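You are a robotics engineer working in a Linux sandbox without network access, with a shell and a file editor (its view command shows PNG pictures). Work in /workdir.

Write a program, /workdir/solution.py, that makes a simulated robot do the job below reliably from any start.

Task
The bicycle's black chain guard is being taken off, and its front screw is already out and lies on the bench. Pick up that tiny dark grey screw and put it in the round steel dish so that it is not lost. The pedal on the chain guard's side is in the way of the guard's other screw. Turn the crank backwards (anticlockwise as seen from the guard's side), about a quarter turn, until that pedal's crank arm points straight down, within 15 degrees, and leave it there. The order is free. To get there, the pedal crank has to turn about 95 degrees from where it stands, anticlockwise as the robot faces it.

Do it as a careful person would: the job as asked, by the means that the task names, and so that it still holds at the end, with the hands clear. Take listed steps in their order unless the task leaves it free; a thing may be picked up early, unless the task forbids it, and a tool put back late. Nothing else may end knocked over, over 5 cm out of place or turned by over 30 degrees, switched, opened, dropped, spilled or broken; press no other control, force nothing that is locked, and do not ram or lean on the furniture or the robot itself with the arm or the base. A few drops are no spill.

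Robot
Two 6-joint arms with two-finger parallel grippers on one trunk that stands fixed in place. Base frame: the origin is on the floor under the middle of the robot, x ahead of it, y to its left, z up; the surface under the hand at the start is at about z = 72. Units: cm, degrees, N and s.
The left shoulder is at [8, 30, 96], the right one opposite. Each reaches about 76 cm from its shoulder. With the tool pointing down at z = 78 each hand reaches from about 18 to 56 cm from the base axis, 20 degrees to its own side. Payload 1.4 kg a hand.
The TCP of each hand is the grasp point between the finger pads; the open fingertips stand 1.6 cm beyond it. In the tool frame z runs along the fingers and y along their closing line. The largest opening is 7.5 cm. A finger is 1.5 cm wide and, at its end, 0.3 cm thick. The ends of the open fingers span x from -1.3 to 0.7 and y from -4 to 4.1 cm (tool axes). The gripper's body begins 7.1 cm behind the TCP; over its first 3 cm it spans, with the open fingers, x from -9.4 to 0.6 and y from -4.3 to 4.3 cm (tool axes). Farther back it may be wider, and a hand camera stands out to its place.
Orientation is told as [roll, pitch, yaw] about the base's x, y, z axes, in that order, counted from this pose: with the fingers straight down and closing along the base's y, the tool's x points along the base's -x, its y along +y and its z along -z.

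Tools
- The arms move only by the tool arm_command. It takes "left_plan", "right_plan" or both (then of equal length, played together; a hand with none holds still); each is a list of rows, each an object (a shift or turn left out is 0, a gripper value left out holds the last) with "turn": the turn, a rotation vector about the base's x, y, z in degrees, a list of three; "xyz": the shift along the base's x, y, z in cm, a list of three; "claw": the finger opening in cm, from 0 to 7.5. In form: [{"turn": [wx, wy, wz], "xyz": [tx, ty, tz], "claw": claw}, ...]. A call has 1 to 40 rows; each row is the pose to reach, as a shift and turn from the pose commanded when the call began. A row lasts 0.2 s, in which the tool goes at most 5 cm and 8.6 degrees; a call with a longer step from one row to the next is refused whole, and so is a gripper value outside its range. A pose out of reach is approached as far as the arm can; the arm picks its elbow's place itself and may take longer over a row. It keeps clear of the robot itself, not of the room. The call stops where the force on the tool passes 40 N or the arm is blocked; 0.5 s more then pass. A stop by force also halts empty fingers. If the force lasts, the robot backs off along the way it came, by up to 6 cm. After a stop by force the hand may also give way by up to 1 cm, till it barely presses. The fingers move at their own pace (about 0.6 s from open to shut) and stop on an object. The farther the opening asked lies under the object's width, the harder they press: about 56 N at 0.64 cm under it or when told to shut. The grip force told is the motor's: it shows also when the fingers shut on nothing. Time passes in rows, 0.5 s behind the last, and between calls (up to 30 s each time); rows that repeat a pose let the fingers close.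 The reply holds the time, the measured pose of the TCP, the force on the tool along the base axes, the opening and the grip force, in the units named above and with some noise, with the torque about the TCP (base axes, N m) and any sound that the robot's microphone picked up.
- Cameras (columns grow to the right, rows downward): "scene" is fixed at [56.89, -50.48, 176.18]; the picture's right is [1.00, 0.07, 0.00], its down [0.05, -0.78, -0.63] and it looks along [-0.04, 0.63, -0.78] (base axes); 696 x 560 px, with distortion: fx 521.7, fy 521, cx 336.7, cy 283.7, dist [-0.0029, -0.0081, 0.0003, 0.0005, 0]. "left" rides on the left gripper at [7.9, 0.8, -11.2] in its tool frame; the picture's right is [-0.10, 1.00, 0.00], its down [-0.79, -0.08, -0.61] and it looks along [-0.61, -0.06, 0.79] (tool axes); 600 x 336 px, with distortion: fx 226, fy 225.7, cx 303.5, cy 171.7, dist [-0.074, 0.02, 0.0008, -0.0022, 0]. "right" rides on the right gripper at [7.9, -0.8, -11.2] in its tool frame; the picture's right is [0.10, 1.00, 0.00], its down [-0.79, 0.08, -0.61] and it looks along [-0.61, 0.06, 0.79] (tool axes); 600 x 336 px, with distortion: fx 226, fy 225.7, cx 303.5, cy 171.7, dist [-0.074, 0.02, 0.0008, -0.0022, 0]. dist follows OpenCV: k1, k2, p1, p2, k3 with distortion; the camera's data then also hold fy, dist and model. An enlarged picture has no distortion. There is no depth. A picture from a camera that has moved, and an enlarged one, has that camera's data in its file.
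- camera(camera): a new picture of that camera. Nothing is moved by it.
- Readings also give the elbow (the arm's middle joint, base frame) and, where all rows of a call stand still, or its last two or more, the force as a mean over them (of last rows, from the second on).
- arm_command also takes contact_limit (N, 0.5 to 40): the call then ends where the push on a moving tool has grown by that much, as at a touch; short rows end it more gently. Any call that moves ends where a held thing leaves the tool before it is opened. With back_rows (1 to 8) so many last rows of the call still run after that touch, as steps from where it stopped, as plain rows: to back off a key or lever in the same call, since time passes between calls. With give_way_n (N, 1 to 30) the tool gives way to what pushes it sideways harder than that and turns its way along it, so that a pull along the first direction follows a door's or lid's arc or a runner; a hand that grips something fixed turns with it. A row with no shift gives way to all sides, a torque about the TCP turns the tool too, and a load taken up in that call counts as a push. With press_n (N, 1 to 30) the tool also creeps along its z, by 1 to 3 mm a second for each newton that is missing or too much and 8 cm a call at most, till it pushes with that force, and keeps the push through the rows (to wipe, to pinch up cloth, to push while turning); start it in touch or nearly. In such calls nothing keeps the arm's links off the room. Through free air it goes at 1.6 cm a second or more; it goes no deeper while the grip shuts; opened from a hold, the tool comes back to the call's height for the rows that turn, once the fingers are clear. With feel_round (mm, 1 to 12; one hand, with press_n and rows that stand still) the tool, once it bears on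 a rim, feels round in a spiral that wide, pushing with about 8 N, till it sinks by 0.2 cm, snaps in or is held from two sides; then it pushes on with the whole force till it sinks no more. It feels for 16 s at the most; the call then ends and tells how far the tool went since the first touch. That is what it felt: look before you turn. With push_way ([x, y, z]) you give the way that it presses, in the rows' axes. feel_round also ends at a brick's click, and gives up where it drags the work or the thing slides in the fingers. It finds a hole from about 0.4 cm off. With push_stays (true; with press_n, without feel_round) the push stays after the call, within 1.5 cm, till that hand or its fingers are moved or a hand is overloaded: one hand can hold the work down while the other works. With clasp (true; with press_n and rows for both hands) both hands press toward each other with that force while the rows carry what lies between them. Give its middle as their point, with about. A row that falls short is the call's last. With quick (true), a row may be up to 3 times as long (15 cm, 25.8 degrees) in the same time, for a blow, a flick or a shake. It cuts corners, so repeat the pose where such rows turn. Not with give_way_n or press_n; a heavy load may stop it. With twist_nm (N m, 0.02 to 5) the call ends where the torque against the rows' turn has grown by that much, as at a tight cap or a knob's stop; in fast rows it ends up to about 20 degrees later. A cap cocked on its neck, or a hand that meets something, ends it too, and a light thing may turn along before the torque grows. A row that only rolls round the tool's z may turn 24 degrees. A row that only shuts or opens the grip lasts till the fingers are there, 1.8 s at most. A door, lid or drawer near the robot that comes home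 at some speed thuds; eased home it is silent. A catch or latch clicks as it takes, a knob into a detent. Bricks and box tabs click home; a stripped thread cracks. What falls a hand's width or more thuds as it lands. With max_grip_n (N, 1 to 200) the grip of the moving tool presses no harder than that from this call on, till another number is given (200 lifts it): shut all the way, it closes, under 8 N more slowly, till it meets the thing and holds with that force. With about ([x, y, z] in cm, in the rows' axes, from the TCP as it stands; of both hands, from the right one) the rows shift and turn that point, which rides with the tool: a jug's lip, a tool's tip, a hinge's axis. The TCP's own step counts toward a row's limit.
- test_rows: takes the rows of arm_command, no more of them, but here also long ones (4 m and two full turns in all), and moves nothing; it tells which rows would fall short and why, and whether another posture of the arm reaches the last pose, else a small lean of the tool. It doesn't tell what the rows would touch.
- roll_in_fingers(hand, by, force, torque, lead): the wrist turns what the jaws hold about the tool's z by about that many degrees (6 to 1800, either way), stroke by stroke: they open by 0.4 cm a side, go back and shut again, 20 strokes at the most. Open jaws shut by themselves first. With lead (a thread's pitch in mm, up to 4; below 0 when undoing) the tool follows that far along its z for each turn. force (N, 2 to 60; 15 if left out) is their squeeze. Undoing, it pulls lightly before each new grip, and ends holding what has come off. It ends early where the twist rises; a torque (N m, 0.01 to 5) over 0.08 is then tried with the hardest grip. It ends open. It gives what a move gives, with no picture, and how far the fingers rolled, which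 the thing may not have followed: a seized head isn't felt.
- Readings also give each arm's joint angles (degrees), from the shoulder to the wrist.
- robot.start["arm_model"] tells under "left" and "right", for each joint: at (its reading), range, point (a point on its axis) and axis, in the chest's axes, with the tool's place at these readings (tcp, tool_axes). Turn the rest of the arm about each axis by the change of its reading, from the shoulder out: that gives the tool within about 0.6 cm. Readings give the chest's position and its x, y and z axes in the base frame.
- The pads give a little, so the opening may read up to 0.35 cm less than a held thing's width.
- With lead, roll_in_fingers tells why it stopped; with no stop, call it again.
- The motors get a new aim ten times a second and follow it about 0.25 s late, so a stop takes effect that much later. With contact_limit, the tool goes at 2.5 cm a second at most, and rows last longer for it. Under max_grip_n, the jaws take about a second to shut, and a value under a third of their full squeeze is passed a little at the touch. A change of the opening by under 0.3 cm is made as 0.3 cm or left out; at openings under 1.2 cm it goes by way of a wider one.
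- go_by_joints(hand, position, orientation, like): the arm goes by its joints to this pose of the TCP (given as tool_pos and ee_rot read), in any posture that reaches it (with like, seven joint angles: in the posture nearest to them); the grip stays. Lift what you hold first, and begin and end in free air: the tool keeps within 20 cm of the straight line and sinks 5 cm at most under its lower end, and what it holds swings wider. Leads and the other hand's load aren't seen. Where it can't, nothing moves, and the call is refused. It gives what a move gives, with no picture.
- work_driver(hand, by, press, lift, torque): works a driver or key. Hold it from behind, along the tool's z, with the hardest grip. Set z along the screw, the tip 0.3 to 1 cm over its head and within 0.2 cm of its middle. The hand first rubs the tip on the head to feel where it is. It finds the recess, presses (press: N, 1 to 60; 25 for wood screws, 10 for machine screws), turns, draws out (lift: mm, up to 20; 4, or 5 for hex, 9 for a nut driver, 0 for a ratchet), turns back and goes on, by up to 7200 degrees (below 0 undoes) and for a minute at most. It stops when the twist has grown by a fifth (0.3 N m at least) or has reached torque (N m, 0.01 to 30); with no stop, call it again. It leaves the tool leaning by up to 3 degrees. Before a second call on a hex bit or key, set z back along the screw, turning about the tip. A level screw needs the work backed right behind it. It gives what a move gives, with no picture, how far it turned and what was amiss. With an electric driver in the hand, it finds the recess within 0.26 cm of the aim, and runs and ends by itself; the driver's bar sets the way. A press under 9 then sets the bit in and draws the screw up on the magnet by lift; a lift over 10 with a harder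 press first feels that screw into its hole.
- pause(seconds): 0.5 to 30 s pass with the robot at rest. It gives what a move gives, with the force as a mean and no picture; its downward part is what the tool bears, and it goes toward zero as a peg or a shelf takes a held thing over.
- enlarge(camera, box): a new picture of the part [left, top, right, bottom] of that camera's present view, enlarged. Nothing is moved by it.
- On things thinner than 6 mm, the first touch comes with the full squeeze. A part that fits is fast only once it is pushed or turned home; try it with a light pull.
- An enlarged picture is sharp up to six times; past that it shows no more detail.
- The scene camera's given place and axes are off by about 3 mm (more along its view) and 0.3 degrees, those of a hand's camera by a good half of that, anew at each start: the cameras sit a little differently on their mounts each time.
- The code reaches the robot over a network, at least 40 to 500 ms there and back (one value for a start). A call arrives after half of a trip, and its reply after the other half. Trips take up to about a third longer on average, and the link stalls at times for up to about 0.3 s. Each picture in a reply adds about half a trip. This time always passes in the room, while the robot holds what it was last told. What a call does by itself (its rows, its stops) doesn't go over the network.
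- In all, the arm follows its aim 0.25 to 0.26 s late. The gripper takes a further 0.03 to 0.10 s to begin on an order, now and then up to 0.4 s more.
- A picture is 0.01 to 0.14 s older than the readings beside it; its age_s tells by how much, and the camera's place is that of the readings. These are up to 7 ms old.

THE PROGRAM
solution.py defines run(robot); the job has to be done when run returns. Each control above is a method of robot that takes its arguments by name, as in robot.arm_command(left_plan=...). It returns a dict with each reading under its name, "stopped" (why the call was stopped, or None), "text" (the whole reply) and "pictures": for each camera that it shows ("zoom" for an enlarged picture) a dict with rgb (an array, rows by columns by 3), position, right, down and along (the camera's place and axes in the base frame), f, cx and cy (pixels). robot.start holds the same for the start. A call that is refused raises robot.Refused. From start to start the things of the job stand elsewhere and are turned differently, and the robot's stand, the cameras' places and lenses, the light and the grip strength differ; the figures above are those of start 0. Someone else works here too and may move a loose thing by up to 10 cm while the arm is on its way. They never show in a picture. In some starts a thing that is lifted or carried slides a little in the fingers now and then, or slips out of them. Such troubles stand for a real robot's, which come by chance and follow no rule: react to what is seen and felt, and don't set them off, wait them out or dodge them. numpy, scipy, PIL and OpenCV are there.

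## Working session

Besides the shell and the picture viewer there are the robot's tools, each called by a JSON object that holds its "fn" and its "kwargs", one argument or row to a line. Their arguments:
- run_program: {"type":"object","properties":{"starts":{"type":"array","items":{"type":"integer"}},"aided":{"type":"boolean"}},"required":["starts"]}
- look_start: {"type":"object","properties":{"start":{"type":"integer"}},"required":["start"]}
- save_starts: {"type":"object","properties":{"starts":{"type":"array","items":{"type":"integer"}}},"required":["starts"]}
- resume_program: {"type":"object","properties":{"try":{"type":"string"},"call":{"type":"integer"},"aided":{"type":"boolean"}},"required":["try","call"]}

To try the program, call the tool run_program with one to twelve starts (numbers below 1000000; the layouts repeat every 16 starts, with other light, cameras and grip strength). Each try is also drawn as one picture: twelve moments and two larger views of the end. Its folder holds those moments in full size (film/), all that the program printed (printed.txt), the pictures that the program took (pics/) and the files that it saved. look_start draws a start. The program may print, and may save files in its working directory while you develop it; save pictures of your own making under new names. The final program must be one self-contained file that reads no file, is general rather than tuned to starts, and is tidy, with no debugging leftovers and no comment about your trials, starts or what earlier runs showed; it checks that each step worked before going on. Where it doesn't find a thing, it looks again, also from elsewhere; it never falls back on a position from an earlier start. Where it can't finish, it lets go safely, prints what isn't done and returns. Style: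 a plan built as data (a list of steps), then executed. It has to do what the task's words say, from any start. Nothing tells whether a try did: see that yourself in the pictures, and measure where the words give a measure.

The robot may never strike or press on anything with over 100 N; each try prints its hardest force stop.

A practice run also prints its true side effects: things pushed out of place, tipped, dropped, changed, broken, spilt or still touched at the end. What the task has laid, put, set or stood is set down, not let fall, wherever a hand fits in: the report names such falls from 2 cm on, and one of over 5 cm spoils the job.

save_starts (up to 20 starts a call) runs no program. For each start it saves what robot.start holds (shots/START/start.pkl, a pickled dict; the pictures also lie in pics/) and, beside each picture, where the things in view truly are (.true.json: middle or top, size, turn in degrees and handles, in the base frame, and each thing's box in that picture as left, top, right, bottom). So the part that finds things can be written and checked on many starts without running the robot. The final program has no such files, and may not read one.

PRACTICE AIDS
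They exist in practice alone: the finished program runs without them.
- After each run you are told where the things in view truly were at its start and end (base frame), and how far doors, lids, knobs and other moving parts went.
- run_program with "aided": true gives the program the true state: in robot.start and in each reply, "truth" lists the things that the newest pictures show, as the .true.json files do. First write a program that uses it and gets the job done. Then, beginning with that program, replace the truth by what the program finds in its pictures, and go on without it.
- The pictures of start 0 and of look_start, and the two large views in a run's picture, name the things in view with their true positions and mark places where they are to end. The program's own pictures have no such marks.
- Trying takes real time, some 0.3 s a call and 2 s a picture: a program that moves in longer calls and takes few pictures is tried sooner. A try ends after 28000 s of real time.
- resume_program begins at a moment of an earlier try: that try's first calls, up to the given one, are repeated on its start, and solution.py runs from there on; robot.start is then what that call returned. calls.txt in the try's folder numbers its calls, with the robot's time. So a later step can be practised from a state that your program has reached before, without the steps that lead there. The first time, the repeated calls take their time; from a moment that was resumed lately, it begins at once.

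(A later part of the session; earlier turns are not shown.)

```bash
cd /workdir; cat src/2_move.py
```

```text
# ---------------------------------------------------------------- the hands

Pose = namedtuple("Pose", "place axes")         # the TCP and, as columns, the tool's axes; one or many

DOWNWARD = np.diag([-1.0, 1.0, -1.0])
TOE = np.array([0.6, 0.0, 1.6])                 # the fingertips' lowest edge, in tool axes
TIP_WIDTH = 1.2
WRIST_CROSS = np.array([-4.4, 0.0, -16.6])      # where the last two joint axes meet, in tool axes
UPPER_ARM, FOREARM, WRIST_LINK = 26.4, 25.2, 7.4
MOST_LAG = np.array([0.8, 0.8, 1.5])            # how far a hand in free air trails its command
WIDE, NARROW = 7.5, 3.0                         # finger openings

FINGER_BALLS = [(x, side * 1.8, z, 0.6) for side in (-1, 1) for z in np.arange(1.0, -7, -1.3) for x in (0.1, z - 1.4)]
BODY_BALLS = [(x, y, z, 1.5) for x in (-7.9, -4.4, -0.9) for y in (-2.8, 0, 2.8) for z in (-8.6, -12)]
CAMERA_BALLS = [(x, y, z, 0.7) for y in (-2, 0, 2)
                for x, z in ((2, -11.5), (4, -12), (6.3, -12), (7.8, -11.5), (9.4, -10.9), (10, -11.7))]
HAND_BALLS = np.array(FINGER_BALLS + BODY_BALLS + CAMERA_BALLS + [(*WRIST_CROSS, 5.0)])


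def aimed(heading, tilt, roll=0.0):
    """Tool axes with the fingers leaning by `tilt` from straight down towards `heading`."""
    return spun(UP, heading) @ spun([0, -1, 0], tilt) @ DOWNWARD @ spun(UP, roll)


def shifted(pose, shift):
    return Pose(pose.place + shift, pose.axes)


def at_height(pose, height):
    """The pose raised or lowered till the fingertips are that far over the bench."""
    toe = pose.place + pose.axes @ TOE
    return shifted(pose, (BENCH_Z + height - toe[..., 2:]) * UP)


def between(first, last, share):
    turn = Rotation.from_matrix(last.axes @ first.axes.swapaxes(-1, -2)).as_rotvec()
    return Pose(first.place + share * (last.place - first.place),
                Rotation.from_rotvec(share * turn).as_matrix() @ first.axes)


def pinch_pose(point, axes, rise):
    """The pose with these axes that has `point` in the middle of the pads, `rise` over the fingertips."""
    forward = unit(np.cross(axes[..., 1], UP))
    tilt = np.maximum(np.arcsin(-axes[..., 2:, 0]), 0.05)
    bevel = TIP_WIDTH * np.cos(tilt) + (rise - TIP_WIDTH * np.sin(tilt)) * np.tan(np.pi / 4 - tilt)
    lead = (np.minimum(np.minimum(rise / np.tan(tilt), bevel), 1.5) - rise * np.tan(tilt)) / 2
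    return Pose(point - rise * UP - lead * forward - axes @ TOE, axes)


class Arm:
    """One arm.  Its poses are true ones: its readings are put right by its latest matched picture."""

    def __init__(self, robot, side):
        self.robot, self.side, self.readings = robot, side, robot.start
        self.sign = 1 if side == "left" else -1
        self.base = np.array([6.0, 30.0 * self.sign, 96.0])     # on the first joint's axis
        self.rest = self.lookout(24, 30, 100, -30, 35)
        self.twist, self.offset, self.matched = np.eye(3), np.zeros(3), False
        self.aim = self.read_pose                               # the commanded pose, as it would read

    def lookout(self, x, y, z, heading, tilt):
        """A pose given as for the left arm, mirrored for the right one."""
        return Pose(np.array([x, y * self.sign, z], float), aimed(heading * self.sign, tilt))

    @property
    def read_pose(self):
        turn = Rotation.from_euler("xyz", self.readings[self.side + "_ee_rot"], degrees=True)
        return Pose(np.array(self.readings[self.side + "_tool_pos"]), turn.as_matrix() @ DOWNWARD)

    @property
    def pose(self):
        return Pose(self.read_pose.place + self.offset, self.read_pose.axes @ self.twist)

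    @property
    def opening(self):
        return self.readings[self.side + "_grip_width"]

    def command(self, rows, end, **options):
        self.readings = self.robot.arm_command(**{self.side + "_plan": rows}, **options)
        stopped, short = self.readings["stopped"], "out of reach" in self.readings["text"]
        self.aim = self.read_pose if stopped or short else end
        log_move(self); short and log("SHORT", [l for l in self.readings["text"].split("\n") if "out of reach" in l])  # DEV
        if stopped:
            raise Trouble(f"the {self.side} arm was {stopped}")
        if short and np.linalg.norm(end.place - self.aim.place) > 2:
            raise Trouble(f"the {self.side} arm fell short")

    def go(self, *poses, step=3.0, **options):
        """Move in straight lines through these poses."""
        path = [self.aim]
        for pose in poses:
            first, last = path[-1], Pose(pose.place - self.offset, pose.axes @ self.twist.T)
            angle = np.linalg.norm(turn_vector(last.axes @ first.axes.T))
            count = int(max(np.linalg.norm(last.place - first.place) / step, angle / 6)) + 1
            path += [between(first, last, share) for share in np.arange(1, count + 1) / count]
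        for start in range(1, len(path), 39):
            part = path[start:start + 39]
            self.command([{"xyz": (pose.place - self.aim.place).tolist(),
                           "turn": turn_vector(pose.axes @ self.aim.axes.T).tolist()}
                          for pose in part + part[-1:]], part[-1], **options)

    def miss(self, goal):
        """How far the goal still lies ahead, sideways and up."""
        across = unit(goal.axes[:, 1] * [1, 1, 0])
        return np.array([np.cross(across, UP), across, UP]) @ (goal.place - self.pose.place)

    def nudge(self, goal, step=1.0, **options):
        """Go there, aiming beyond it by as much as the soft joints now trail."""
        self.go(shifted(goal, np.clip(self.aim.place - self.read_pose.place, -MOST_LAG, MOST_LAG)), step=step, **options)

    def settle(self, goal, tolerance, step=1.0):
        """Nudge the hand till it is near enough, ahead, sideways and up; tell if it is."""
        for _ in range(6):
            self.nudge(goal, step)
            if np.all(np.abs(self.miss(goal)) <= tolerance):
                return True
        return False

    def set_fingers(self, opening, force=200):
        self.command([{"claw": opening}] * 8, self.aim, max_grip_n=force)

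    def corrected(self, picture):
        pose = self.pose
        turn = pose.axes @ self.twist @ pose.axes.T
        return View(picture).moved(turn, pose.place - self.offset, self.offset)

    def look(self, references):
        """The hand camera's view, matched to the bench's pattern; None if it does not match."""
        picture = self.robot.camera(camera=self.side)["pictures"][self.side]
        pose = self.pose
        change = register(self.corrected(picture), references, pose.place, 3 if self.matched else 6)
        log("look", self.side, None if change is None else (pose.axes.T @ turn_vector(change[0]), change[1]))  # DEV
        if change is None:
            keep_view("unmatched " + self.side, self.corrected(picture), pose)  # DEV
            return None
        self.twist = self.twist @ pose.axes.T @ change[0] @ pose.axes
        self.offset, self.matched = self.offset + change[1], True
        keep_view(self.side, self.corrected(picture), self.pose)  # DEV
        return self.corrected(picture)

    def zoom(self, view, points):
        """An enlarged view of these places, which `view` of this hand shows; None if it does not."""
        box = view.box_round(points)
        return box and self.corrected(self.robot.enlarge(camera=self.side, box=box)["pictures"]["zoom"])

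    def posture(self, pose):
        """The bends of elbow and wrist at these poses, and balls (x, y, z, radius) that cover the arm."""
        axes = pose.axes @ self.twist.T
        cross = pose.place - self.offset + axes @ WRIST_CROSS
        outward = unit((cross - self.base) * [1, 1, 0])
        normal = np.cross(UP, outward)
        link = unit(axes[..., 2] - normal * (axes[..., 2] * normal).sum(-1, keepdims=True))
        shoulder, wrist = self.base + 2 * outward, cross - WRIST_LINK * link
        span = np.linalg.norm(wrist - shoulder, axis=-1, keepdims=True)
        bend = np.arccos(np.clip((span ** 2 - UPPER_ARM ** 2 - FOREARM ** 2) / (2 * UPPER_ARM * FOREARM), -1, 1))
        line = (wrist - shoulder) / span
        forearm = np.cos(bend / 2) * line - np.sin(bend / 2) * np.cross(line, normal)
        wrist_bend = np.arccos(np.clip((forearm * link).sum(-1), -1, 1))
        hand = pose.place[..., None, :] + HAND_BALLS[:, :3] @ pose.axes.swapaxes(-1, -2)
        arm = wrist[..., None, :] - np.arange(0, 21, 5)[:, None] * forearm[..., None, :]
        return np.degrees(bend[..., 0]), np.degrees(wrist_bend), np.concatenate([hand, arm], -2)


BALL_RADII = np.r_[HAND_BALLS[:, 3], np.full(5, 5.0)]


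def box_distance(points, middle, frame, half):
    beyond = np.abs((points - middle) @ frame) - half
    return np.linalg.norm(np.maximum(beyond, 0), axis=-1) + np.minimum(beyond.max(-1), 0)


def clearance(balls, dish, crank):
    """The least room between the arm's balls and the bench, the dish's wall and the bicycle."""
    over_bench = np.where(np.arange(len(BALL_RADII)) < len(FINGER_BALLS), 99, balls[..., 2] - BENCH_Z)
    section = np.stack([np.linalg.norm((balls - dish)[..., :2], axis=-1) - FOOT_RADIUS, balls[..., 2] - BENCH_Z], -1)
    wall = np.array([RIM_RADIUS - FOOT_RADIUS, DISH_HEIGHT])
    to_wall = np.linalg.norm(section - np.clip(section @ wall / (wall @ wall), 0, 1)[..., None] * wall, axis=-1)
    return (np.min([over_bench, to_wall, *(box_distance(balls, *box) for box in crank.obstacles())], 0)
            - BALL_RADII).min(-1)


def rate_routes(arm, route, dish, crank):
    """How comfortable the routes through these poses are, at most 2; minus infinity if not feasible."""
    poses = [between(first, last, share) for first, last in zip(route, route[1:]) for share in np.arange(1, 7) / 6]
    elbow, wrist, balls = (np.array(part) for part in zip(*map(arm.posture, poses)))
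    room = clearance(balls, dish, crank)
    feasible = ((room > 0.4) & (elbow > 14) & (wrist < 95)).all(0)
    comfort = np.sqrt(np.clip(room.min(0) / 2.5, 0, 1)) + np.sqrt(np.clip((elbow[-1] - 14) / 30, 0, 1))
    return np.where(feasible, comfort, -np.inf)
```

```bash
cd /workdir; cat src/3_job.py; cat dev/devlog.py
```

```text
# ---------------------------------------------------------------- the job's steps

GATE_HEIGHT, CARRY_HEIGHT, HOVER_HEIGHT = 9.0, 6.3, 3.3     # of the fingertips over the bench
CRANK_TOLERANCE = 7.0
BENCH_LOOKOUTS = [(24, 30, 100, -30, 35), (32, 16, 104, -10, 25), (33, 34, 102, -15, 20)]
CRANK_LOOKOUTS = [((32, 26, 122, -20, 45), (32, 20, 122, -35, 45)),
                  ((30, 34, 124, -35, 40), (33, 14, 124, -20, 40)),
                  ((31, 16, 124, -5, 40), (30, 28, 120, -45, 45))]


def corners(low, high):
    return np.array(list(product(*zip(low, high))), float)


def round_about(place, reach):
    return corners(place - [reach, reach, 0], place + [reach, reach, 2])


class Job:
    """What is known of the bench, and the steps that work on it."""

    def __init__(self, robot):
        self.robot = robot
        self.left, self.right = self.arms = Arm(robot, "left"), Arm(robot, "right")
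        self.scene = View(robot.start["pictures"]["scene"])
        self.references, self.sightings = [], []
        self.crank = self.dish = self.screw = None
        self.arm = self.grasp = self.spot = None    # the arm at work, its pose at the screw, the screw's goal
        self.way_out = None                         # how the arm at work gets clear
        self.attempt = 0

    # ---- looking

    def scene_zoom(self, points):
        box = self.scene.box_round(points)
        return box and View(self.robot.enlarge(camera="scene", box=box)["pictures"]["zoom"])

    def zooms(self, hand_views, points):
        """Enlarged views of these places from the scene camera and from the hands."""
        views = [self.scene_zoom(points)] + [arm.zoom(view, points) for arm, view in hand_views.items()]
        for view in views: view and keep_view("zoom", view, None)  # DEV
        return [view for view in views if view]

    def look_from(self, lookouts):
        """Take the hands to these lookouts, and return their views that match the bench."""
        for arm, lookout in zip(self.arms, lookouts):
            arm.go(arm.lookout(*lookout))
        views = {arm: arm.look(self.references) for arm in self.arms}
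        return {arm: view for arm, view in views.items() if view}

    def scene_tiles(self):
        middle = sum(WORK_Y) / 2
        tiles = [self.scene_zoom(corners((WORK_X[0], low, BENCH_Z), (WORK_X[1], high, BENCH_Z)))
                 for low, high in ((WORK_Y[0], middle + 3), (middle - 3, WORK_Y[1]))]
        return [tile for tile in tiles if tile]

    def map_bench(self):
        """Picture the bench with the arms out of the way, and learn where the hands truly are."""
        for arm in self.arms:
            arm.go(arm.rest)
        self.references = [View(self.robot.camera(camera="scene")["pictures"]["scene"]), *self.scene_tiles()]
        views = self.look_from([BENCH_LOOKOUTS[self.attempt % len(BENCH_LOOKOUTS)]] * 2)
        if not all(arm.matched for arm in self.arms):
            raise Trouble("a hand's picture does not match the bench")
        self.references = [*views.values(), *self.references]
        for view in self.references: keep_view("reference", view, None)  # DEV

    def locate_crank(self):
        if self.crank is None:
            hubs = np.array(list(product(np.arange(46, 76, 1.5), np.arange(-14, 16, 1.5), [BENCH_Z + AXLE_HEIGHT])))
            angles, heading = np.arange(-15, 26, 5), 0
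            space = corners((46, -14, BENCH_Z + 14), (80, 30, BENCH_Z + 40))
        else:
            hubs = self.crank.hub + np.array(list(product((-1, 0, 1), repeat=3)))
            angles, heading = np.arange(-140, 26, 5), self.crank.heading
            space = corners(self.crank.hub - [7, 14, 22], self.crank.hub + [12, 23, 8])
        views = []
        for lookouts in np.roll(CRANK_LOOKOUTS, -self.attempt, 0):
            views += self.zooms(self.look_from(lookouts), space)[bool(views):]
            for view in views: keep_view("crank", view, None)  # DEV
            crank = find_crank(views, hubs, angles, heading)
            if crank:
                self.crank = crank
                log_truth(self.robot, "right pedal", crank.pedal)  # DEV
                return
        raise Trouble("the crank was not found")

    def locate_screw(self):
        """Find the dish and the screw, which is the speck that looks most like it from all sides."""
        for lookout in np.roll(BENCH_LOOKOUTS, -self.attempt, 0):
            hand_views = self.look_from([lookout] * 2)
            views = self.scene_tiles() + [view for view in (
                arm.zoom(view, corners((42, -35, BENCH_Z), (75, 18, BENCH_Z + 4))) for arm, view in hand_views.items()) if view]
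            for view in views: keep_view("survey", view, None)  # DEV
            self.dish = find_dish(views + list(hand_views.values()))
            if self.dish is None:
                continue
            specks = [likeliest(screw_fits(view, place)) for view in views for place in find_specks(view, self.dish)[:8]
                      if self.crank.faces(place)]
            places = []
            for speck in sorted(specks, key=lambda speck: -speck.likeness):
                if speck.likeness > 0.6 and all(np.linalg.norm(speck.foot - place) > 2 for place in places):
                    places.append(speck.foot)
            rivals = [[screw_fits(view, place) for view in self.zooms(hand_views, round_about(place, 4))]
                      for place in places[:3]]
            sure = [sum(max(likeliest(fits).likeness - 0.62, 0) for fits in rival) for rival in rivals]
            log("specks", places, sure)  # DEV
            if max(sure, default=0) > 0.25:
                self.sightings = sorted((fits for fits in rivals[np.argmax(sure)] if likeliest(fits).likeness > 0.62),
                                        key=lambda fits: likeliest(fits).likeness)
                self.screw = agreed_screw(self.sightings)
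                log_truth(self.robot, "steel parts dish", self.dish); log_truth(self.robot, "front guard screw", self.screw.foot)  # DEV
                return in_dish(self.screw.foot, self.dish)
        raise Trouble("the dish was not found" if self.dish is None else "the screw was not found")

    def hand_view(self):
        view = self.arm.look(self.references)
        if view is None:
            raise Trouble("the hand's picture does not match the bench")
        return view

    def sight_dish(self, view):
        """See the dish again, from the hand and the scene camera; tell how far it has moved, None if unseen."""
        views = [view, *self.zooms({}, round_about(self.dish, 18))]
        keep_view("dish", views[-1], None)  # DEV
        before, dish = self.dish, find_dish(views, self.dish)
        if dish is None:
            return None
        log_truth(self.robot, "steel parts dish", dish)  # DEV
        self.dish = dish
        return np.linalg.norm(dish - before)

    def sight_screw(self, view, reach):
        """See the screw again from the hand, near the place where it was."""
        close = self.arm.zoom(view, round_about(self.screw.foot, reach + 2.5))
        fits = close and screw_fits(close, self.screw.foot, reach)
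        if not fits or likeliest(fits).likeness < 0.65 or np.linalg.norm(likeliest(fits).foot - self.screw.foot) > reach:
            raise Trouble("the screw is no longer where it was")
        keep_view("close", close, self.arm.pose)  # DEV
        self.sightings.append(fits)
        self.screw = agreed_screw(self.sightings)
        log_truth(self.robot, "front guard screw", self.screw.foot)  # DEV

    # ---- the screw

    def choose_pinch(self, arm, points, rise, lead_in, screw_heading=None):
        """The arm's best pose for having one of these points between its pads, and how good it is."""
        outward = np.degrees(np.arctan2(*(points[0] - arm.base)[1::-1]))
        index, swing, tilt = np.array(list(product(range(len(points)), np.arange(-80, 81, 8), np.arange(10, 51, 2.5)))).T
        poses = pinch_pose(np.array(points)[index.astype(int)], aimed(outward + swing, tilt), rise)
        rating = rate_routes(arm, [*lead_in(poses), poses], self.dish, self.crank)
        rating -= 0.3 * (swing / 80) ** 2 + 0.2 * ((tilt - 20) / 30) ** 2 + 0.08 * index
        if screw_heading is not None:
            rating -= 0.7 * np.abs(np.sin(np.radians(outward + swing - screw_heading)))
        best = np.argmax(rating)
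        log("pinch", arm.side, points[int(index[best])], "swing", swing[best], "tilt", tilt[best], "rating", rating[best], "bend", arm.posture(poses)[0][best], "room", clearance(arm.posture(poses)[2], self.dish, self.crank)[best])  # DEV
        return Pose(poses.place[best], poses.axes[best]), rating[best]

    def choose_landing(self, arm, start):
        """Where and how the arm sets the screw down in the dish, coming from `start`."""
        back = unit((arm.base - self.dish) * [1, 1, 0])
        points = [self.dish + shift * back + (DISH_FLOOR + 1.4) * UP for shift in (0, 1.2, 2.4)]
        return self.choose_pinch(arm, points, 1.0, lambda poses: [start, at_height(poses, CARRY_HEIGHT)])

    def hold(self):
        """The point of the screw that the pads are to take, and its height over the fingertips."""
        if self.screw.heading is None:
            return self.screw.head, 1.1
        return (self.screw.foot + self.screw.head) / 2 + 0.2 * UP, 0.45

    def plan_pick(self):
        """Choose the arm and its pose: best one that also reaches the dish."""
        (point, rise), choices = self.hold(), []
        for arm in self.arms:
            def lead_in(poses):
                return [arm.rest, gate_before(poses), at_height(poses, HOVER_HEIGHT)]
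            grasp, rating = self.choose_pinch(arm, [point], rise, lead_in, self.screw.heading)
            if rating > -np.inf:
                _, onward = self.choose_landing(arm, at_height(grasp, CARRY_HEIGHT))
                choices.append((rating + max(onward, -3), arm, grasp))
        if not choices:
            raise Trouble("no arm reaches the screw")
        _, self.arm, self.grasp = max(choices, key=lambda choice: choice[0])

    def approach_screw(self):
        for arm in self.arms:
            arm.go(arm.rest)
        self.arm.set_fingers(NARROW)
        self.way_out = self.leave_bench
        self.arm.go(gate_before(self.grasp))
        view = self.hand_view()
        if (self.sight_dish(view) or 0) > 1.2:
            raise Trouble("the dish has been moved")
        self.sight_screw(view, 1.5)

    def straddle_screw(self):
        """Come down in stages, aiming anew from a picture, till the screw is between the pads."""
        def goal():
            point, rise = self.hold()
            return pinch_pose(point, self.grasp.axes, rise)
        self.arm.go(at_height(goal(), HOVER_HEIGHT + 3), at_height(goal(), HOVER_HEIGHT), step=1.5)
        self.sight_screw(self.hand_view(), 1.2)
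        self.arm.settle(at_height(goal(), 2.4), [0.4, 0.15, 0.7])
        log("miss", self.arm.miss(goal()))  # DEV
        self.arm.settle(at_height(goal(), 1.1), [0.25, 0.12, 0.5], step=0.5)
        log("miss", self.arm.miss(goal()))  # DEV
        self.arm.settle(goal(), [0.3, 0.15, 0.25], step=0.5)
        if self.screw.heading is not None:      # a lying screw takes fingertips that touch the bench
            self.arm.nudge(at_height(goal(), -0.35), step=0.3)
        log("miss", self.arm.miss(goal()))  # DEV
        view = self.hand_view(); keep_view("straddle", self.arm.zoom(view, round_about(self.screw.foot, 3)), self.arm.pose)  # DEV
        if np.any(np.abs(self.arm.miss(goal())) > [0.8, 0.6, 0.6]):
            raise Trouble("the fingers did not get round the screw")

    def holds_screw(self):
        return 0.12 < self.arm.opening < 1.9

    def check_hold(self):
        if not self.holds_screw():
            raise Trouble("the fingers do not hold the screw")

    def lift_screw(self):
        self.arm.set_fingers(0, force=7)
        self.check_hold()
        self.arm.settle(at_height(self.arm.pose, CARRY_HEIGHT), [1.5, 1.5, 0.5])
        self.check_hold()

    def carry_screw(self):
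        """Take the screw over the dish, following the dish if it is moved meanwhile."""
        for _ in range(4):
            self.spot, rating = self.choose_landing(self.arm, self.arm.pose)
            if rating == -np.inf:
                self.hand_over()
            self.arm.go(at_height(self.spot, CARRY_HEIGHT), step=2.0)
            self.check_hold()
            moved = self.sight_dish(self.hand_view())
            if moved is None:
                raise Trouble("the dish is no longer seen")
            if moved < 1.2:
                return
        raise Trouble("the dish does not stay in its place")

    def hand_over(self):
        """Take the screw to a free spot that both arms reach."""
        spots = [np.array([48.0, y, BENCH_Z + 1.3]) for y in (0, 6, -6, 12, -12)]
        spots = [spot for spot in spots if np.linalg.norm(spot - self.dish) > RIM_RADIUS + 5]
        spot, rating = self.choose_pinch(self.arm, spots, 1.0, lambda poses: [self.arm.pose, at_height(poses, CARRY_HEIGHT)])
        if rating > -np.inf:
            self.arm.go(at_height(spot, CARRY_HEIGHT), step=2.0)
        raise Trouble(f"the {self.arm.side} arm does not reach the dish")

    def set_screw_down(self):
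        self.arm.settle(self.spot, [0.8, 0.8, 0.35])
        self.check_hold()
        self.arm.set_fingers(NARROW - 0.5)
        self.arm.go(at_height(self.spot, CARRY_HEIGHT + 1), step=1.5)

    def check_screw(self):
        floor = np.r_[self.spot.place[:2], BENCH_Z + DISH_FLOOR]
        close = self.arm.zoom(self.hand_view(), round_about(floor, 6))
        keep_view("check", close, None)  # DEV
        screw = close and likeliest(screw_fits(close, floor, 2.0))
        if not (screw and screw.likeness > 0.55 and in_dish(screw.foot, self.dish)):
            raise Trouble("the screw is not seen in the dish")

    def leave_bench(self):
        if self.holds_screw():
            floor = DISH_FLOOR * in_dish(self.arm.pose.place, self.dish)
            self.arm.settle(at_height(self.arm.pose, floor + 0.5), [1.5, 1.5, 0.4])
        self.arm.set_fingers(NARROW - 0.5)
        raised = at_height(self.arm.pose, CARRY_HEIGHT + 1)
        self.arm.go(raised, gate_before(raised), self.arm.rest, step=2.0)

    # ---- the crank

    def grip_pedal(self):
        self.arm, crank = self.left, self.crank
        if abs(crank.angle - CRANK_DOWN) < CRANK_TOLERANCE:
            return True
        self.right.go(self.right.rest)
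        self.arm.set_fingers(WIDE)
        on = shifted(at_pedal(crank), -0.4 * crank.arm_frame[:, 2])     # a forward push would drive the wheel
        self.arm.go(drawn_back(on, 15))
        self.way_out = self.leave_pedal
        self.arm.go(drawn_back(on, 9), step=1.5)
        self.arm.settle(drawn_back(on, 8), [0.6, 0.6, 0.6])
        keep_view("pre", self.arm.corrected(self.robot.camera(camera="left")["pictures"]["left"]), self.arm.pose)  # DEV
        self.arm.nudge(on, step=0.5, contact_limit=20)
        keep_view("in", self.arm.corrected(self.robot.camera(camera="left")["pictures"]["left"]), self.arm.pose)  # DEV
        self.arm.set_fingers(0, force=30)
        log_truth(self.robot, "right pedal", self.arm.pose.place + crank.pedal - at_pedal(crank).place, True)  # DEV
        self.check_pedal_hold()

    def check_pedal_hold(self):
        if not 1.5 < self.arm.opening < 4.5:
            raise Trouble("the fingers do not hold the pedal")

    def turn_crank(self):
        """Lead the pedal round its circle till it is straight under the axle."""
        count = int(abs(CRANK_DOWN - self.crank.angle) / 3) + 2
        arc = [at_pedal(self.crank.turned(angle, slant)) for angle, slant in
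               np.linspace((self.crank.angle, grip_slant(self.crank)), (CRANK_DOWN, 40), count)[1:]]
        self.arm.go(*arc)
        self.arm.nudge(arc[-1])
        self.check_pedal_hold()

    def leave_pedal(self):
        self.arm.set_fingers(WIDE)
        pose = self.arm.pose
        self.arm.go(drawn_back(pose, 14 + (pose.place - self.crank.hub) @ self.crank.axle), step=1.5)
        self.arm.go(self.arm.rest)

    def check_crank(self):
        self.locate_crank()
        if abs(self.crank.angle - CRANK_DOWN) > CRANK_TOLERANCE:
            raise Trouble(f"the crank is {abs(self.crank.angle - CRANK_DOWN):.0f} degrees off straight down")

    # ---- either

    def get_clear(self):
        """Let go where it is safe, and take the arm at work back to its rest."""
        if self.way_out:
            self.way_out()
            self.way_out = None

    def rest_arms(self):
        for arm in self.arms:
            arm.go(arm.rest)


def gate_before(pose):
    """The pose above and behind this one from which the hand comes down."""
    return shifted(at_height(pose, GATE_HEIGHT), -4 * unit(np.cross(pose.axes[..., 1], UP)))


def drawn_back(pose, distance):
    return shifted(pose, -distance * pose.axes[:, 2])


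def grip_slant(crank):
    """The tread's slant, or the nearest one that the wrist can take."""
    return np.clip((crank.slant + 20) % 180 - 20, 15, 130)


def at_pedal(crank):
    """The left hand's pose with its pads on the pedal's two treads; it leans, to spare the wrist."""
    axes = aimed(crank.heading, 90, grip_slant(crank) - 90) @ spun([0, 1, 0], 25)
    return Pose(crank.pedal - 2.0 * crank.axle + 0.5 * axes[:, 0], axes)


# ---------------------------------------------------------------- the plan

Goal = namedtuple("Goal", "what tries steps")   # a step that returns true has found the goal reached

PLAN = [
    Goal("find the bench and the crank", 3, [Job.map_bench, Job.locate_crank]),
    Goal("put the screw in the dish", 8, [
        Job.locate_screw, Job.plan_pick, Job.approach_screw, Job.straddle_screw, Job.lift_screw,
        Job.carry_screw, Job.set_screw_down, Job.check_screw, Job.get_clear]),
    Goal("turn the crank straight down", 4, [
        Job.locate_crank, Job.grip_pedal, Job.turn_crank, Job.get_clear, Job.check_crank]),
    Goal("take the hands clear", 3, [Job.get_clear, Job.rest_arms]),
]


def pursue(job, goal):
    """Run the goal's steps, from the first one again after any trouble; tell if it was reached."""
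    for job.attempt in range(goal.tries):
        try:
            for step in [Job.get_clear, *goal.steps]:
                log("STEP", step.__name__)  # DEV
                if step(job):
                    break
            return True
        except (Trouble, job.robot.Refused) as trouble:
            log("TROUBLE", trouble)  # DEV
            print(f"Trying to {goal.what}: {trouble}.")
    return False


def run(robot):
    job = Job(robot)
    undone = []
    for goal in PLAN:
        if not pursue(job, goal):
            undone.append(goal.what)
    print("Not done: " + "; ".join(undone) + "." if undone else "The screw is in the dish and the crank points down.")
import numpy as np, pickle, traceback
np.set_printoptions(precision=2, suppress=True, linewidth=220)
LOG=[]; KEPT=[]; VIEWS=[]; TRUTH={}
def _f(a):
    if isinstance(a,(float,np.floating)): return f"{a:.2f}"
    if isinstance(a,(list,tuple)): return "["+" ".join(_f(b) for b in a)+"]"
    return " ".join(str(a).split())
def log(*a): LOG.append(" ".join(_f(x) for x in a))
def keep_picture(im): KEPT.append(im); LOG[-1]+=f" #k{len(KEPT)-1}"
def keep_view(tag,view,pose):
    VIEWS.append((tag,dict(view.__dict__),None if pose is None else tuple(pose),dict(TRUTH))); LOG.append(f"  view {len(VIEWS)-1} {tag}")
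def log_truth(robot,name,value,fresh=False):
    if fresh and TRUTH: robot.camera(camera='scene')
    if name in TRUTH: log("TRUTH",name,"error",np.array(value)-TRUTH[name]['centre'],"true",TRUTH[name]['centre'],TRUTH[name].get('tilt',''))
MOVES=[]
def log_move(a):
    r=a.readings; h=a.side; p=a.pose
    MOVES.append((h,tuple(a.aim),tuple(a.read_pose),r[h+'_joint angles'],len(LOG)))
    log(" ",h[0],f"{r['t']:.0f}",p.place,"toe",(p.place+p.axes@TOE)[2]-BENCH_Z,"lag",a.aim.place-a.read_pose.place,"F",np.round(r[h+'_wrist_force']).astype(int),"w",a.opening,r['stopped'] or "",[(k,v) for k,v in r.items() if 'sound' in k] or "")
class _Spy:
    def __init__(s,r): s._r=r; s.Refused=r.Refused; s.start=r.start; s._see(r.start)
    def _see(s,d):
        for t in d.get('truth') or []: TRUTH[t['name']]=t
    def __getattr__(s,n):
        def f(**k):
            d=getattr(s._r,n)(**k); s._see(d); return d
        return f
if 'run' in globals():
    _run=run
    def run(robot):
        try: _run(_Spy(robot))
        except Exception: LOG.append(traceback.format_exc()); print(LOG[-1][-900:])
        open('log.txt','w').write('\n'.join(LOG)); pickle.dump((VIEWS,KEPT),open('views.pkl','wb')); pickle.dump((MOVES,robot.start['arm_model']),open('moves.pkl','wb'))
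```

{"fn": "run_program", "kwargs": {
  "starts": [35,21,25,26,27,28,31],
  "aided": true
}}

```text
start 35: the program ran to its end; ended at 157 s after 99 calls; force stops 0; side effects: none; picture: runs/012_start35/film.png
truly, at the start (base frame, cm): front guard screw middle [57.5, 5.4, 72.7], turned 84.0 degrees; steel parts dish middle [63.7, -13.1, 74.1], turned 73.0 degrees; pedal crank middle [68.4, 5.1, 105.8], turned to 44.0 degrees (shut 0.0, open 360.0); flat screwdriver middle [48.7, -37.6, 73.1], turned -60.0 degrees; right pedal middle [54.8, 23.0, 107.1], turned to -0.0 degrees (shut 0.0, open 360.0); brown rag middle [67.2, 41.2, 73.5], its own corners [[72.3, 43.5, 72.1], [69.8, 51.2, 72.0], [65.0, 42.9, 72.1], [73.1, 36.1, 72.1]], 25% lying open; rear brake stirrup middle [69.5, 19.6, 105.3], slid to -0.0 (shut 0.0, open 0.4); chain guard middle [64.5, 19.0, 111.3], turned -90.0 degrees; bicycle stand middle [69.9, 53.4, 88.6], turned to -0.0 degrees (shut 0.0, open 72.0); front wheel middle [65.3, -56.6, 106.2], turned to 0.9 degrees (shut 0.0, open 360.0); stand catch middle [61.8, 58.6, 109.1], turned to -0.0 degrees (shut 0.0, open 90.0); pliers handle middle [78.7, 28.6, 72.9], turned to -0.0 degrees (shut -13.0, open 22.0); rear sprocket middle [65.2, 55.2, 111.2], turned to 105.5 degrees (shut 0.0, open 360.0)
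truly, at the end (base frame, cm): steel parts dish middle [63.7, -13.1, 74.1], turned 73.0 degrees; pedal crank middle [68.4, 5.1, 105.8], turned to -50.2 degrees (shut 0.0, open 360.0); flat screwdriver middle [48.7, -37.6, 73.1], turned -60.0 degrees; rear guard bracket middle [63.6, 29.2, 111.0], turned to -0.0 degrees (shut 0.0, open 0.0); rear guard screw middle [63.3, 28.4, 112.7], turned -90.0 degrees; right pedal middle [54.7, 5.2, 88.0], turned to 95.4 degrees (shut 0.0, open 360.0); chain guard middle [64.5, 18.9, 111.3], turned -90.0 degrees
truly, parts that move: pedal crank turns from 0 (shut) to 360 (open) degrees: 44 at the start, -50.2 to 44 on the way, -50.2 at the end; right pedal turns from 0 (shut) to 360 (open) degrees: -0 at the start, -1.2 to 95.4 on the way, 95.4 at the end; rear brake stirrup slides from 0 (shut) to 4 (open) mm: -0 at the start, -0 to -0 on the way, -0 at the end; bicycle stand turns from 0 (shut) to 72 (open) degrees: -0 at the start, -0 to -0 on the way, -0 at the end; front wheel turns from 0 (shut) to 360 (open) degrees: 0.9 at the start, 0.9 to 0.9 on the way, 0.9 at the end; stand catch turns from 0 (shut) to 90 (open) degrees: -0 at the start, -0 to -0 on the way, -0 at the end; pliers handle turns from -13 (shut) to 22 (open) degrees: -0 at the start, -0 to -0 on the way, -0 at the end; rear sprocket turns from 0 (shut) to 360 (open) degrees: 105.5 at the start, 103.9 to 105.5 on the way, 103.9 at the end
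The screw is in the dish and the crank points down.

start 21: the program ran to its end; ended at 147 s after 93 calls; force stops 0; side effects: none; picture: runs/012_start21/film.png
truly, at the start (base frame, cm): front guard screw middle [55.5, 3.3, 72.7], turned -138.0 degrees; steel parts dish middle [49.5, -16.0, 74.1], turned -63.0 degrees; pedal crank middle [68.4, -4.9, 105.8], turned to 44.0 degrees (shut 0.0, open 360.0); flat screwdriver middle [43.4, -37.9, 73.1], turned -60.0 degrees; right pedal middle [54.8, 13.0, 107.1], turned to -0.0 degrees (shut 0.0, open 360.0); brown rag middle [67.2, 31.2, 73.5], its own corners [[72.3, 33.5, 72.1], [69.8, 41.2, 72.0], [65.0, 32.9, 72.1], [73.1, 26.1, 72.1]], 25% lying open; bicycle stand middle [69.9, 43.4, 88.6], turned to -0.0 degrees (shut 0.0, open 72.0); stand catch middle [61.8, 48.6, 109.1], turned to -0.0 degrees (shut 0.0, open 90.0); rear sprocket middle [65.2, 45.2, 111.2], turned to 105.5 degrees (shut 0.0, open 360.0); rear brake stirrup middle [69.5, 9.6, 105.3], slid to -0.0 (shut 0.0, open 0.4); lower bell crank middle [67.2, -11.2, 110.0], turned to -0.0 degrees (shut -1.0, open 5.0); rear wheel middle [69.9, 45.1, 111.2], turned to 0.0 degrees (shut 0.0, open 360.0); chain guard middle [64.5, 9.0, 111.3], turned -90.0 degrees; pliers handle middle [78.7, 18.6, 72.9], turned to -0.0 degrees (shut -13.0, open 22.0)
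truly, at the end (base frame, cm): front guard screw middle [50.1, -16.0, 73.8], turned -129.0 degrees; steel parts dish middle [49.5, -16.0, 74.1], turned -63.0 degrees; pedal crank middle [68.4, -4.9, 105.8], turned to -50.4 degrees (shut 0.0, open 360.0); flat screwdriver middle [43.4, -37.9, 73.1], turned -60.0 degrees; right pedal middle [54.7, -4.9, 88.0], turned to 97.2 degrees (shut 0.0, open 360.0); rear guard bracket middle [63.6, 19.2, 111.0], turned to -0.0 degrees (shut 0.0, open 0.0); rear guard screw middle [63.3, 18.4, 112.7], turned -90.0 degrees; stand catch middle [61.8, 48.6, 109.1], turned to -0.0 degrees (shut 0.0, open 90.0)
truly, parts that move: pedal crank turns from 0 (shut) to 360 (open) degrees: 44 at the start, -50.4 to 44 on the way, -50.4 at the end; right pedal turns from 0 (shut) to 360 (open) degrees: -0 at the start, -0 to 97.2 on the way, 97.2 at the end; bicycle stand turns from 0 (shut) to 72 (open) degrees: -0 at the start, -0 to -0 on the way, -0 at the end; stand catch turns from 0 (shut) to 90 (open) degrees: -0 at the start, -0 to -0 on the way, -0 at the end; rear sprocket turns from 0 (shut) to 360 (open) degrees: 105.5 at the start, -121 to 105.5 on the way, -121 at the end; rear brake stirrup slides from 0 (shut) to 4 (open) mm: -0 at the start, -0 to -0 on the way, -0 at the end; lower bell crank turns from -1 (shut) to 5 (open) degrees: -0 at the start, -0 to -0 on the way, -0 at the end; rear wheel turns from 0 (shut) to 360 (open) degrees: 0 at the start, 0 to 0.3 on the way, 0.3 at the end
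The screw is in the dish and the crank points down.

start 25: the program ran to its end; ended at 142 s after 93 calls; force stops 0; side effects: none; picture: runs/012_start25/film.png
truly, at the start (base frame, cm): front guard screw middle [59.5, -0.9, 72.7], turned -114.0 degrees; steel parts dish middle [66.9, -16.4, 74.1], turned 18.0 degrees; pedal crank middle [78.4, 0.1, 105.8], turned to 44.0 degrees (shut 0.0, open 360.0); flat screwdriver middle [53.4, -38.3, 73.1], turned -60.0 degrees; right pedal middle [64.8, 18.0, 107.1], turned to -0.0 degrees (shut 0.0, open 360.0); brown rag middle [77.2, 36.2, 73.5], its own corners [[82.3, 38.5, 72.1], [79.8, 46.2, 72.0], [75.0, 37.9, 72.1], [83.1, 31.1, 72.1]], 25% lying open; bicycle stand middle [79.9, 48.4, 88.6], turned to -0.0 degrees (shut 0.0, open 72.0); stand catch middle [71.8, 53.6, 109.1], turned to -0.0 degrees (shut 0.0, open 90.0)
truly, at the end (base frame, cm): steel parts dish middle [66.9, -16.4, 74.1], turned 18.0 degrees; pedal crank middle [78.4, 0.1, 105.8], turned to -48.8 degrees (shut 0.0, open 360.0); flat screwdriver middle [53.4, -38.3, 73.1], turned -60.0 degrees
truly, parts that move: pedal crank turns from 0 (shut) to 360 (open) degrees: 44 at the start, -48.8 to 44 on the way, -48.8 at the end; right pedal turns from 0 (shut) to 360 (open) degrees: -0 at the start, -0.2 to 95.9 on the way, 95.9 at the end; bicycle stand turns from 0 (shut) to 72 (open) degrees: -0 at the start, -0 to -0 on the way, -0 at the end; stand catch turns from 0 (shut) to 90 (open) degrees: -0 at the start, -0 to -0 on the way, -0 at the end; front guard bracket turns from 0 (shut) to 0 (open) degrees: -0 at the start, -0 to -0 on the way, -0 at the end; long brake rod slides from -1 (shut)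 to 5 (open) mm: -0 at the start, -0 to -0 on the way, -0 at the end; rear guard bracket turns from 0 (shut) to 0 (open) degrees: -0 at the start, -0 to -0 on the way, -0 at the end; lower bell crank turns from -1 (shut) to 5 (open) degrees: -0 at the start, -0 to -0 on the way, -0 at the end
The screw is in the dish and the crank points down.

start 26: the program ran to its end; ended at 134 s after 93 calls; force stops 0; side effects: none; picture: runs/012_start26/film.png
truly, at the start (base frame, cm): front guard screw middle [61.6, 3.9, 72.7], turned -47.0 degrees; steel parts dish middle [47.0, -16.2, 74.1], turned 14.0 degrees; pedal crank middle [73.4, 0.1, 105.8], turned to 44.0 degrees (shut 0.0, open 360.0); flat screwdriver middle [48.4, -39.5, 73.1], turned -60.0 degrees; right pedal middle [59.8, 18.0, 107.1], turned to -0.0 degrees (shut 0.0, open 360.0); brown rag middle [72.2, 36.2, 73.5], its own corners [[77.3, 38.5, 72.1], [74.8, 46.2, 72.0], [70.0, 37.9, 72.1], [78.1, 31.1, 72.1]], 25% lying open; bicycle stand middle [74.9, 48.4, 88.6], turned to -0.0 degrees (shut 0.0, open 72.0); rear brake stirrup middle [74.5, 14.6, 105.3], slid to -0.0 (shut 0.0, open 0.4); rear sprocket middle [70.2, 50.2, 111.2], turned to 105.5 degrees (shut 0.0, open 360.0); chain guard middle [69.5, 14.0, 111.3], turned -90.0 degrees
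truly, at the end (base frame, cm): front guard screw middle [46.8, -16.0, 74.1], turned -79.0 degrees; steel parts dish middle [47.0, -16.2, 74.1], turned 14.0 degrees; pedal crank middle [73.4, 0.1, 105.8], turned to -48.7 degrees (shut 0.0, open 360.0); flat screwdriver middle [48.4, -39.5, 73.1], turned -60.0 degrees
truly, parts that move: pedal crank turns from 0 (shut) to 360 (open) degrees: 44 at the start, -48.9 to 44 on the way, -48.7 at the end; right pedal turns from 0 (shut) to 360 (open) degrees: -0 at the start, -0 to 97.3 on the way, 96.5 at the end; bicycle stand turns from 0 (shut) to 72 (open) degrees: -0 at the start, -0 to -0 on the way, -0 at the end; rear brake stirrup slides from 0 (shut) to 4 (open) mm: -0 at the start, -0 to -0 on the way, -0 at the end; rear sprocket turns from 0 (shut) to 360 (open) degrees: 105.5 at the start, 104.9 to 105.5 on the way, 104.9 at the end; long brake rod slides from -1 (shut) to 5 (open) mm: -0 at the start, -0 to -0 on the way, -0 at the end; front guard bracket turns from 0 (shut) to 0 (open) degrees: -0 at the start, -0 to -0 on the way, -0 at the end; lower bell crank turns from -1 (shut) to 5 (open) degrees: -0 at the start, -0 to -0 on the way, -0 at the end
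The screw is in the dish and the crank points down.

start 27: the program ran to its end; ended at 172 s after 92 calls; force stops 0; side effects: none; picture: runs/012_start27/film.png
truly, at the start (base frame, cm): front guard screw middle [54.7, 4.5, 72.7], turned 103.0 degrees; steel parts dish middle [53.2, -11.9, 74.1], turned -150.0 degrees; pedal crank middle [68.4, -4.9, 105.8], turned to 44.0 degrees (shut 0.0, open 360.0); flat screwdriver middle [43.4, -33.5, 73.1], turned -60.0 degrees; right pedal middle [54.8, 13.0, 107.1], turned to -0.0 degrees (shut 0.0, open 360.0); brown rag middle [67.2, 31.2, 73.5], its own corners [[72.3, 33.5, 72.1], [69.8, 41.2, 72.0], [65.0, 32.9, 72.1], [73.1, 26.1, 72.1]], 25% lying open; bicycle stand middle [69.9, 43.4, 88.6], turned to -0.0 degrees (shut 0.0, open 72.0); stand catch middle [61.8, 48.6, 109.1], turned to -0.0 degrees (shut 0.0, open 90.0); rear sprocket middle [65.2, 45.2, 111.2], turned to 105.5 degrees (shut 0.0, open 360.0); rear brake stirrup middle [69.5, 9.6, 105.3], slid to -0.0 (shut 0.0, open 0.4); lower bell crank middle [67.2, -11.2, 110.0], turned to -0.0 degrees (shut -1.0, open 5.0); rear wheel middle [69.9, 45.1, 111.2], turned to 0.0 degrees (shut 0.0, open 360.0); chain guard middle [64.5, 9.0, 111.3], turned -90.0 degrees; pliers handle middle [78.7, 18.6, 72.9], turned to -0.0 degrees (shut -13.0, open 22.0)
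truly, at the end (base frame, cm): front guard screw middle [53.6, -11.8, 73.8], turned 117.0 degrees; steel parts dish middle [53.2, -11.9, 74.1], turned -149.0 degrees; pedal crank middle [68.4, -4.9, 105.8], turned to -50.8 degrees (shut 0.0, open 360.0); flat screwdriver middle [43.4, -33.5, 73.1], turned -60.0 degrees; right pedal middle [54.7, -5.0, 88.0], turned to 98.1 degrees (shut 0.0, open 360.0); rear guard bracket middle [63.6, 19.2, 111.0], turned to -0.0 degrees (shut 0.0, open 0.0); rear guard screw middle [63.3, 18.4, 112.7], turned -90.0 degrees; stand catch middle [61.8, 48.6, 109.1], turned to -0.0 degrees (shut 0.0, open 90.0); rear sprocket middle [65.2, 45.2, 111.2], turned to -121.9 degrees (shut 0.0, open 360.0)
truly, parts that move: pedal crank turns from 0 (shut) to 360 (open) degrees: 44 at the start, -50.8 to 44 on the way, -50.8 at the end; right pedal turns from 0 (shut) to 360 (open) degrees: -0 at the start, -0.2 to 98.1 on the way, 98.1 at the end; bicycle stand turns from 0 (shut) to 72 (open) degrees: -0 at the start, -0 to -0 on the way, -0 at the end; stand catch turns from 0 (shut) to 90 (open) degrees: -0 at the start, -0 to -0 on the way, -0 at the end; rear sprocket turns from 0 (shut) to 360 (open) degrees: 105.5 at the start, -121.9 to 105.5 on the way, -121.9 at the end; rear brake stirrup slides from 0 (shut) to 4 (open) mm: -0 at the start, -0 to -0 on the way, -0 at the end; lower bell crank turns from -1 (shut) to 5 (open) degrees: -0 at the start, -0 to -0 on the way, -0 at the end; rear wheel turns from 0 (shut) to 360 (open) degrees: 0 at the start, 0 to 0.3 on the way, 0.3 at the end
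The screw is in the dish and the crank points down.

start 28: the program ran to its end; ended at 141 s after 97 calls; force stops 0; side effects: none; picture: runs/012_start28/film.png
truly, at the start (base frame, cm): front guard screw middle [55.7, -8.6, 72.7], turned 138.0 degrees; steel parts dish middle [50.5, -19.1, 74.1], turned -81.0 degrees; pedal crank middle [73.4, 5.1, 105.8], turned to 44.0 degrees (shut 0.0, open 360.0); flat screwdriver middle [48.4, -43.6, 73.1], turned -60.0 degrees; right pedal middle [59.8, 23.0, 107.1], turned to -0.0 degrees (shut 0.0, open 360.0); rear guard bracket middle [68.6, 29.2, 111.0], turned to -0.0 degrees (shut 0.0, open 0.0); rear guard screw middle [68.3, 28.4, 112.7], turned -90.0 degrees; brown rag middle [72.2, 41.2, 73.5], its own corners [[77.3, 43.5, 72.1], [74.8, 51.2, 72.0], [70.0, 42.9, 72.1], [78.1, 36.1, 72.1]], 25% lying open; chain guard middle [69.5, 19.0, 111.3], turned -90.0 degrees; bicycle stand middle [74.9, 53.4, 88.6], turned to -0.0 degrees (shut 0.0, open 72.0); front wheel middle [70.3, -56.6, 106.2], turned to 0.9 degrees (shut 0.0, open 360.0)
truly, at the end (base frame, cm): front guard screw middle [57.9, -25.5, 74.1], turned 87.0 degrees; steel parts dish middle [57.8, -25.4, 74.1], turned -81.0 degrees; pedal crank middle [73.4, 5.1, 105.8], turned to -49.0 degrees (shut 0.0, open 360.0); flat screwdriver middle [48.4, -43.6, 73.1], turned -60.0 degrees
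truly, parts that move: pedal crank turns from 0 (shut) to 360 (open) degrees: 44 at the start, -49 to 44 on the way, -49 at the end; right pedal turns from 0 (shut) to 360 (open) degrees: -0 at the start, -0 to 97.5 on the way, 97.5 at the end; rear guard bracket turns from 0 (shut) to 0 (open) degrees: -0 at the start, -0 to -0 on the way, -0 at the end; bicycle stand turns from 0 (shut) to 72 (open) degrees: -0 at the start, -0 to -0 on the way, -0 at the end; front wheel turns from 0 (shut) to 360 (open) degrees: 0.9 at the start, 0.9 to 0.9 on the way, 0.9 at the end; long brake rod slides from -1 (shut) to 5 (open) mm: -0 at the start, -0 to -0 on the way, -0 at the end; left pedal turns from 0 (shut) to 360 (open) degrees: -0 at the start, -0 to -0 on the way, -0 at the end; rear brake stirrup slides from 0 (shut) to 4 (open) mm: -0 at the start, -0 to -0 on the way, -0 at the end
The screw is in the dish and the crank points down.

start 31: the program ran to its end; ended at 140 s after 92 calls; force stops 0; side effects: none; picture: runs/012_start31/film.png
truly, at the start (base frame, cm): front guard screw middle [64.3, -2.2, 72.7], turned 117.0 degrees; steel parts dish middle [65.9, -21.7, 74.1], turned -7.0 degrees; pedal crank middle [73.4, 0.1, 105.8], turned to 44.0 degrees (shut 0.0, open 360.0); flat screwdriver middle [52.2, -42.6, 73.1], turned -60.0 degrees; right pedal middle [59.8, 18.0, 107.1], turned to -0.0 degrees (shut 0.0, open 360.0); brown rag middle [72.2, 36.2, 73.5], its own corners [[77.3, 38.5, 72.1], [74.8, 46.2, 72.0], [70.0, 37.9, 72.1], [78.1, 31.1, 72.1]], 25% lying open; bicycle stand middle [74.9, 48.4, 88.6], turned to -0.0 degrees (shut 0.0, open 72.0); rear brake stirrup middle [74.5, 14.6, 105.3], slid to -0.0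 (shut 0.0, open 0.4); chain guard middle [69.5, 14.0, 111.3], turned -90.0 degrees; rear sprocket middle [70.2, 50.2, 111.2], turned to 105.5 degrees (shut 0.0, open 360.0)
truly, at the end (base frame, cm): front guard screw middle [65.8, -21.7, 74.1], turned 93.0 degrees; steel parts dish middle [65.9, -21.7, 74.1], turned -6.0 degrees; pedal crank middle [73.4, 0.1, 105.8], turned to -49.6 degrees (shut 0.0, open 360.0); flat screwdriver middle [52.2, -42.6, 73.1], turned -60.0 degrees
truly, parts that move: pedal crank turns from 0 (shut) to 360 (open) degrees: 44 at the start, -49.6 to 44 on the way, -49.6 at the end; right pedal turns from 0 (shut) to 360 (open) degrees: -0 at the start, -1.6 to 94.9 on the way, 94.9 at the end; bicycle stand turns from 0 (shut) to 72 (open) degrees: -0 at the start, -0 to -0 on the way, -0 at the end; rear brake stirrup slides from 0 (shut) to 4 (open) mm: -0 at the start, -0 to -0 on the way, -0 at the end; rear sprocket turns from 0 (shut) to 360 (open) degrees: 105.5 at the start, 103.6 to 105.5 on the way, 103.6 at the end; long brake rod slides from -1 (shut) to 5 (open) mm: -0 at the start, -0 to -0 on the way, -0 at the end; front guard bracket turns from 0 (shut) to 0 (open) degrees: -0 at the start, -0 to -0 on the way, -0 at the end; lower bell crank turns from -1 (shut) to 5 (open) degrees: -0 at the start, -0 to -0 on the way, -0 at the end
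The screw is in the dish and the crank points down.
```

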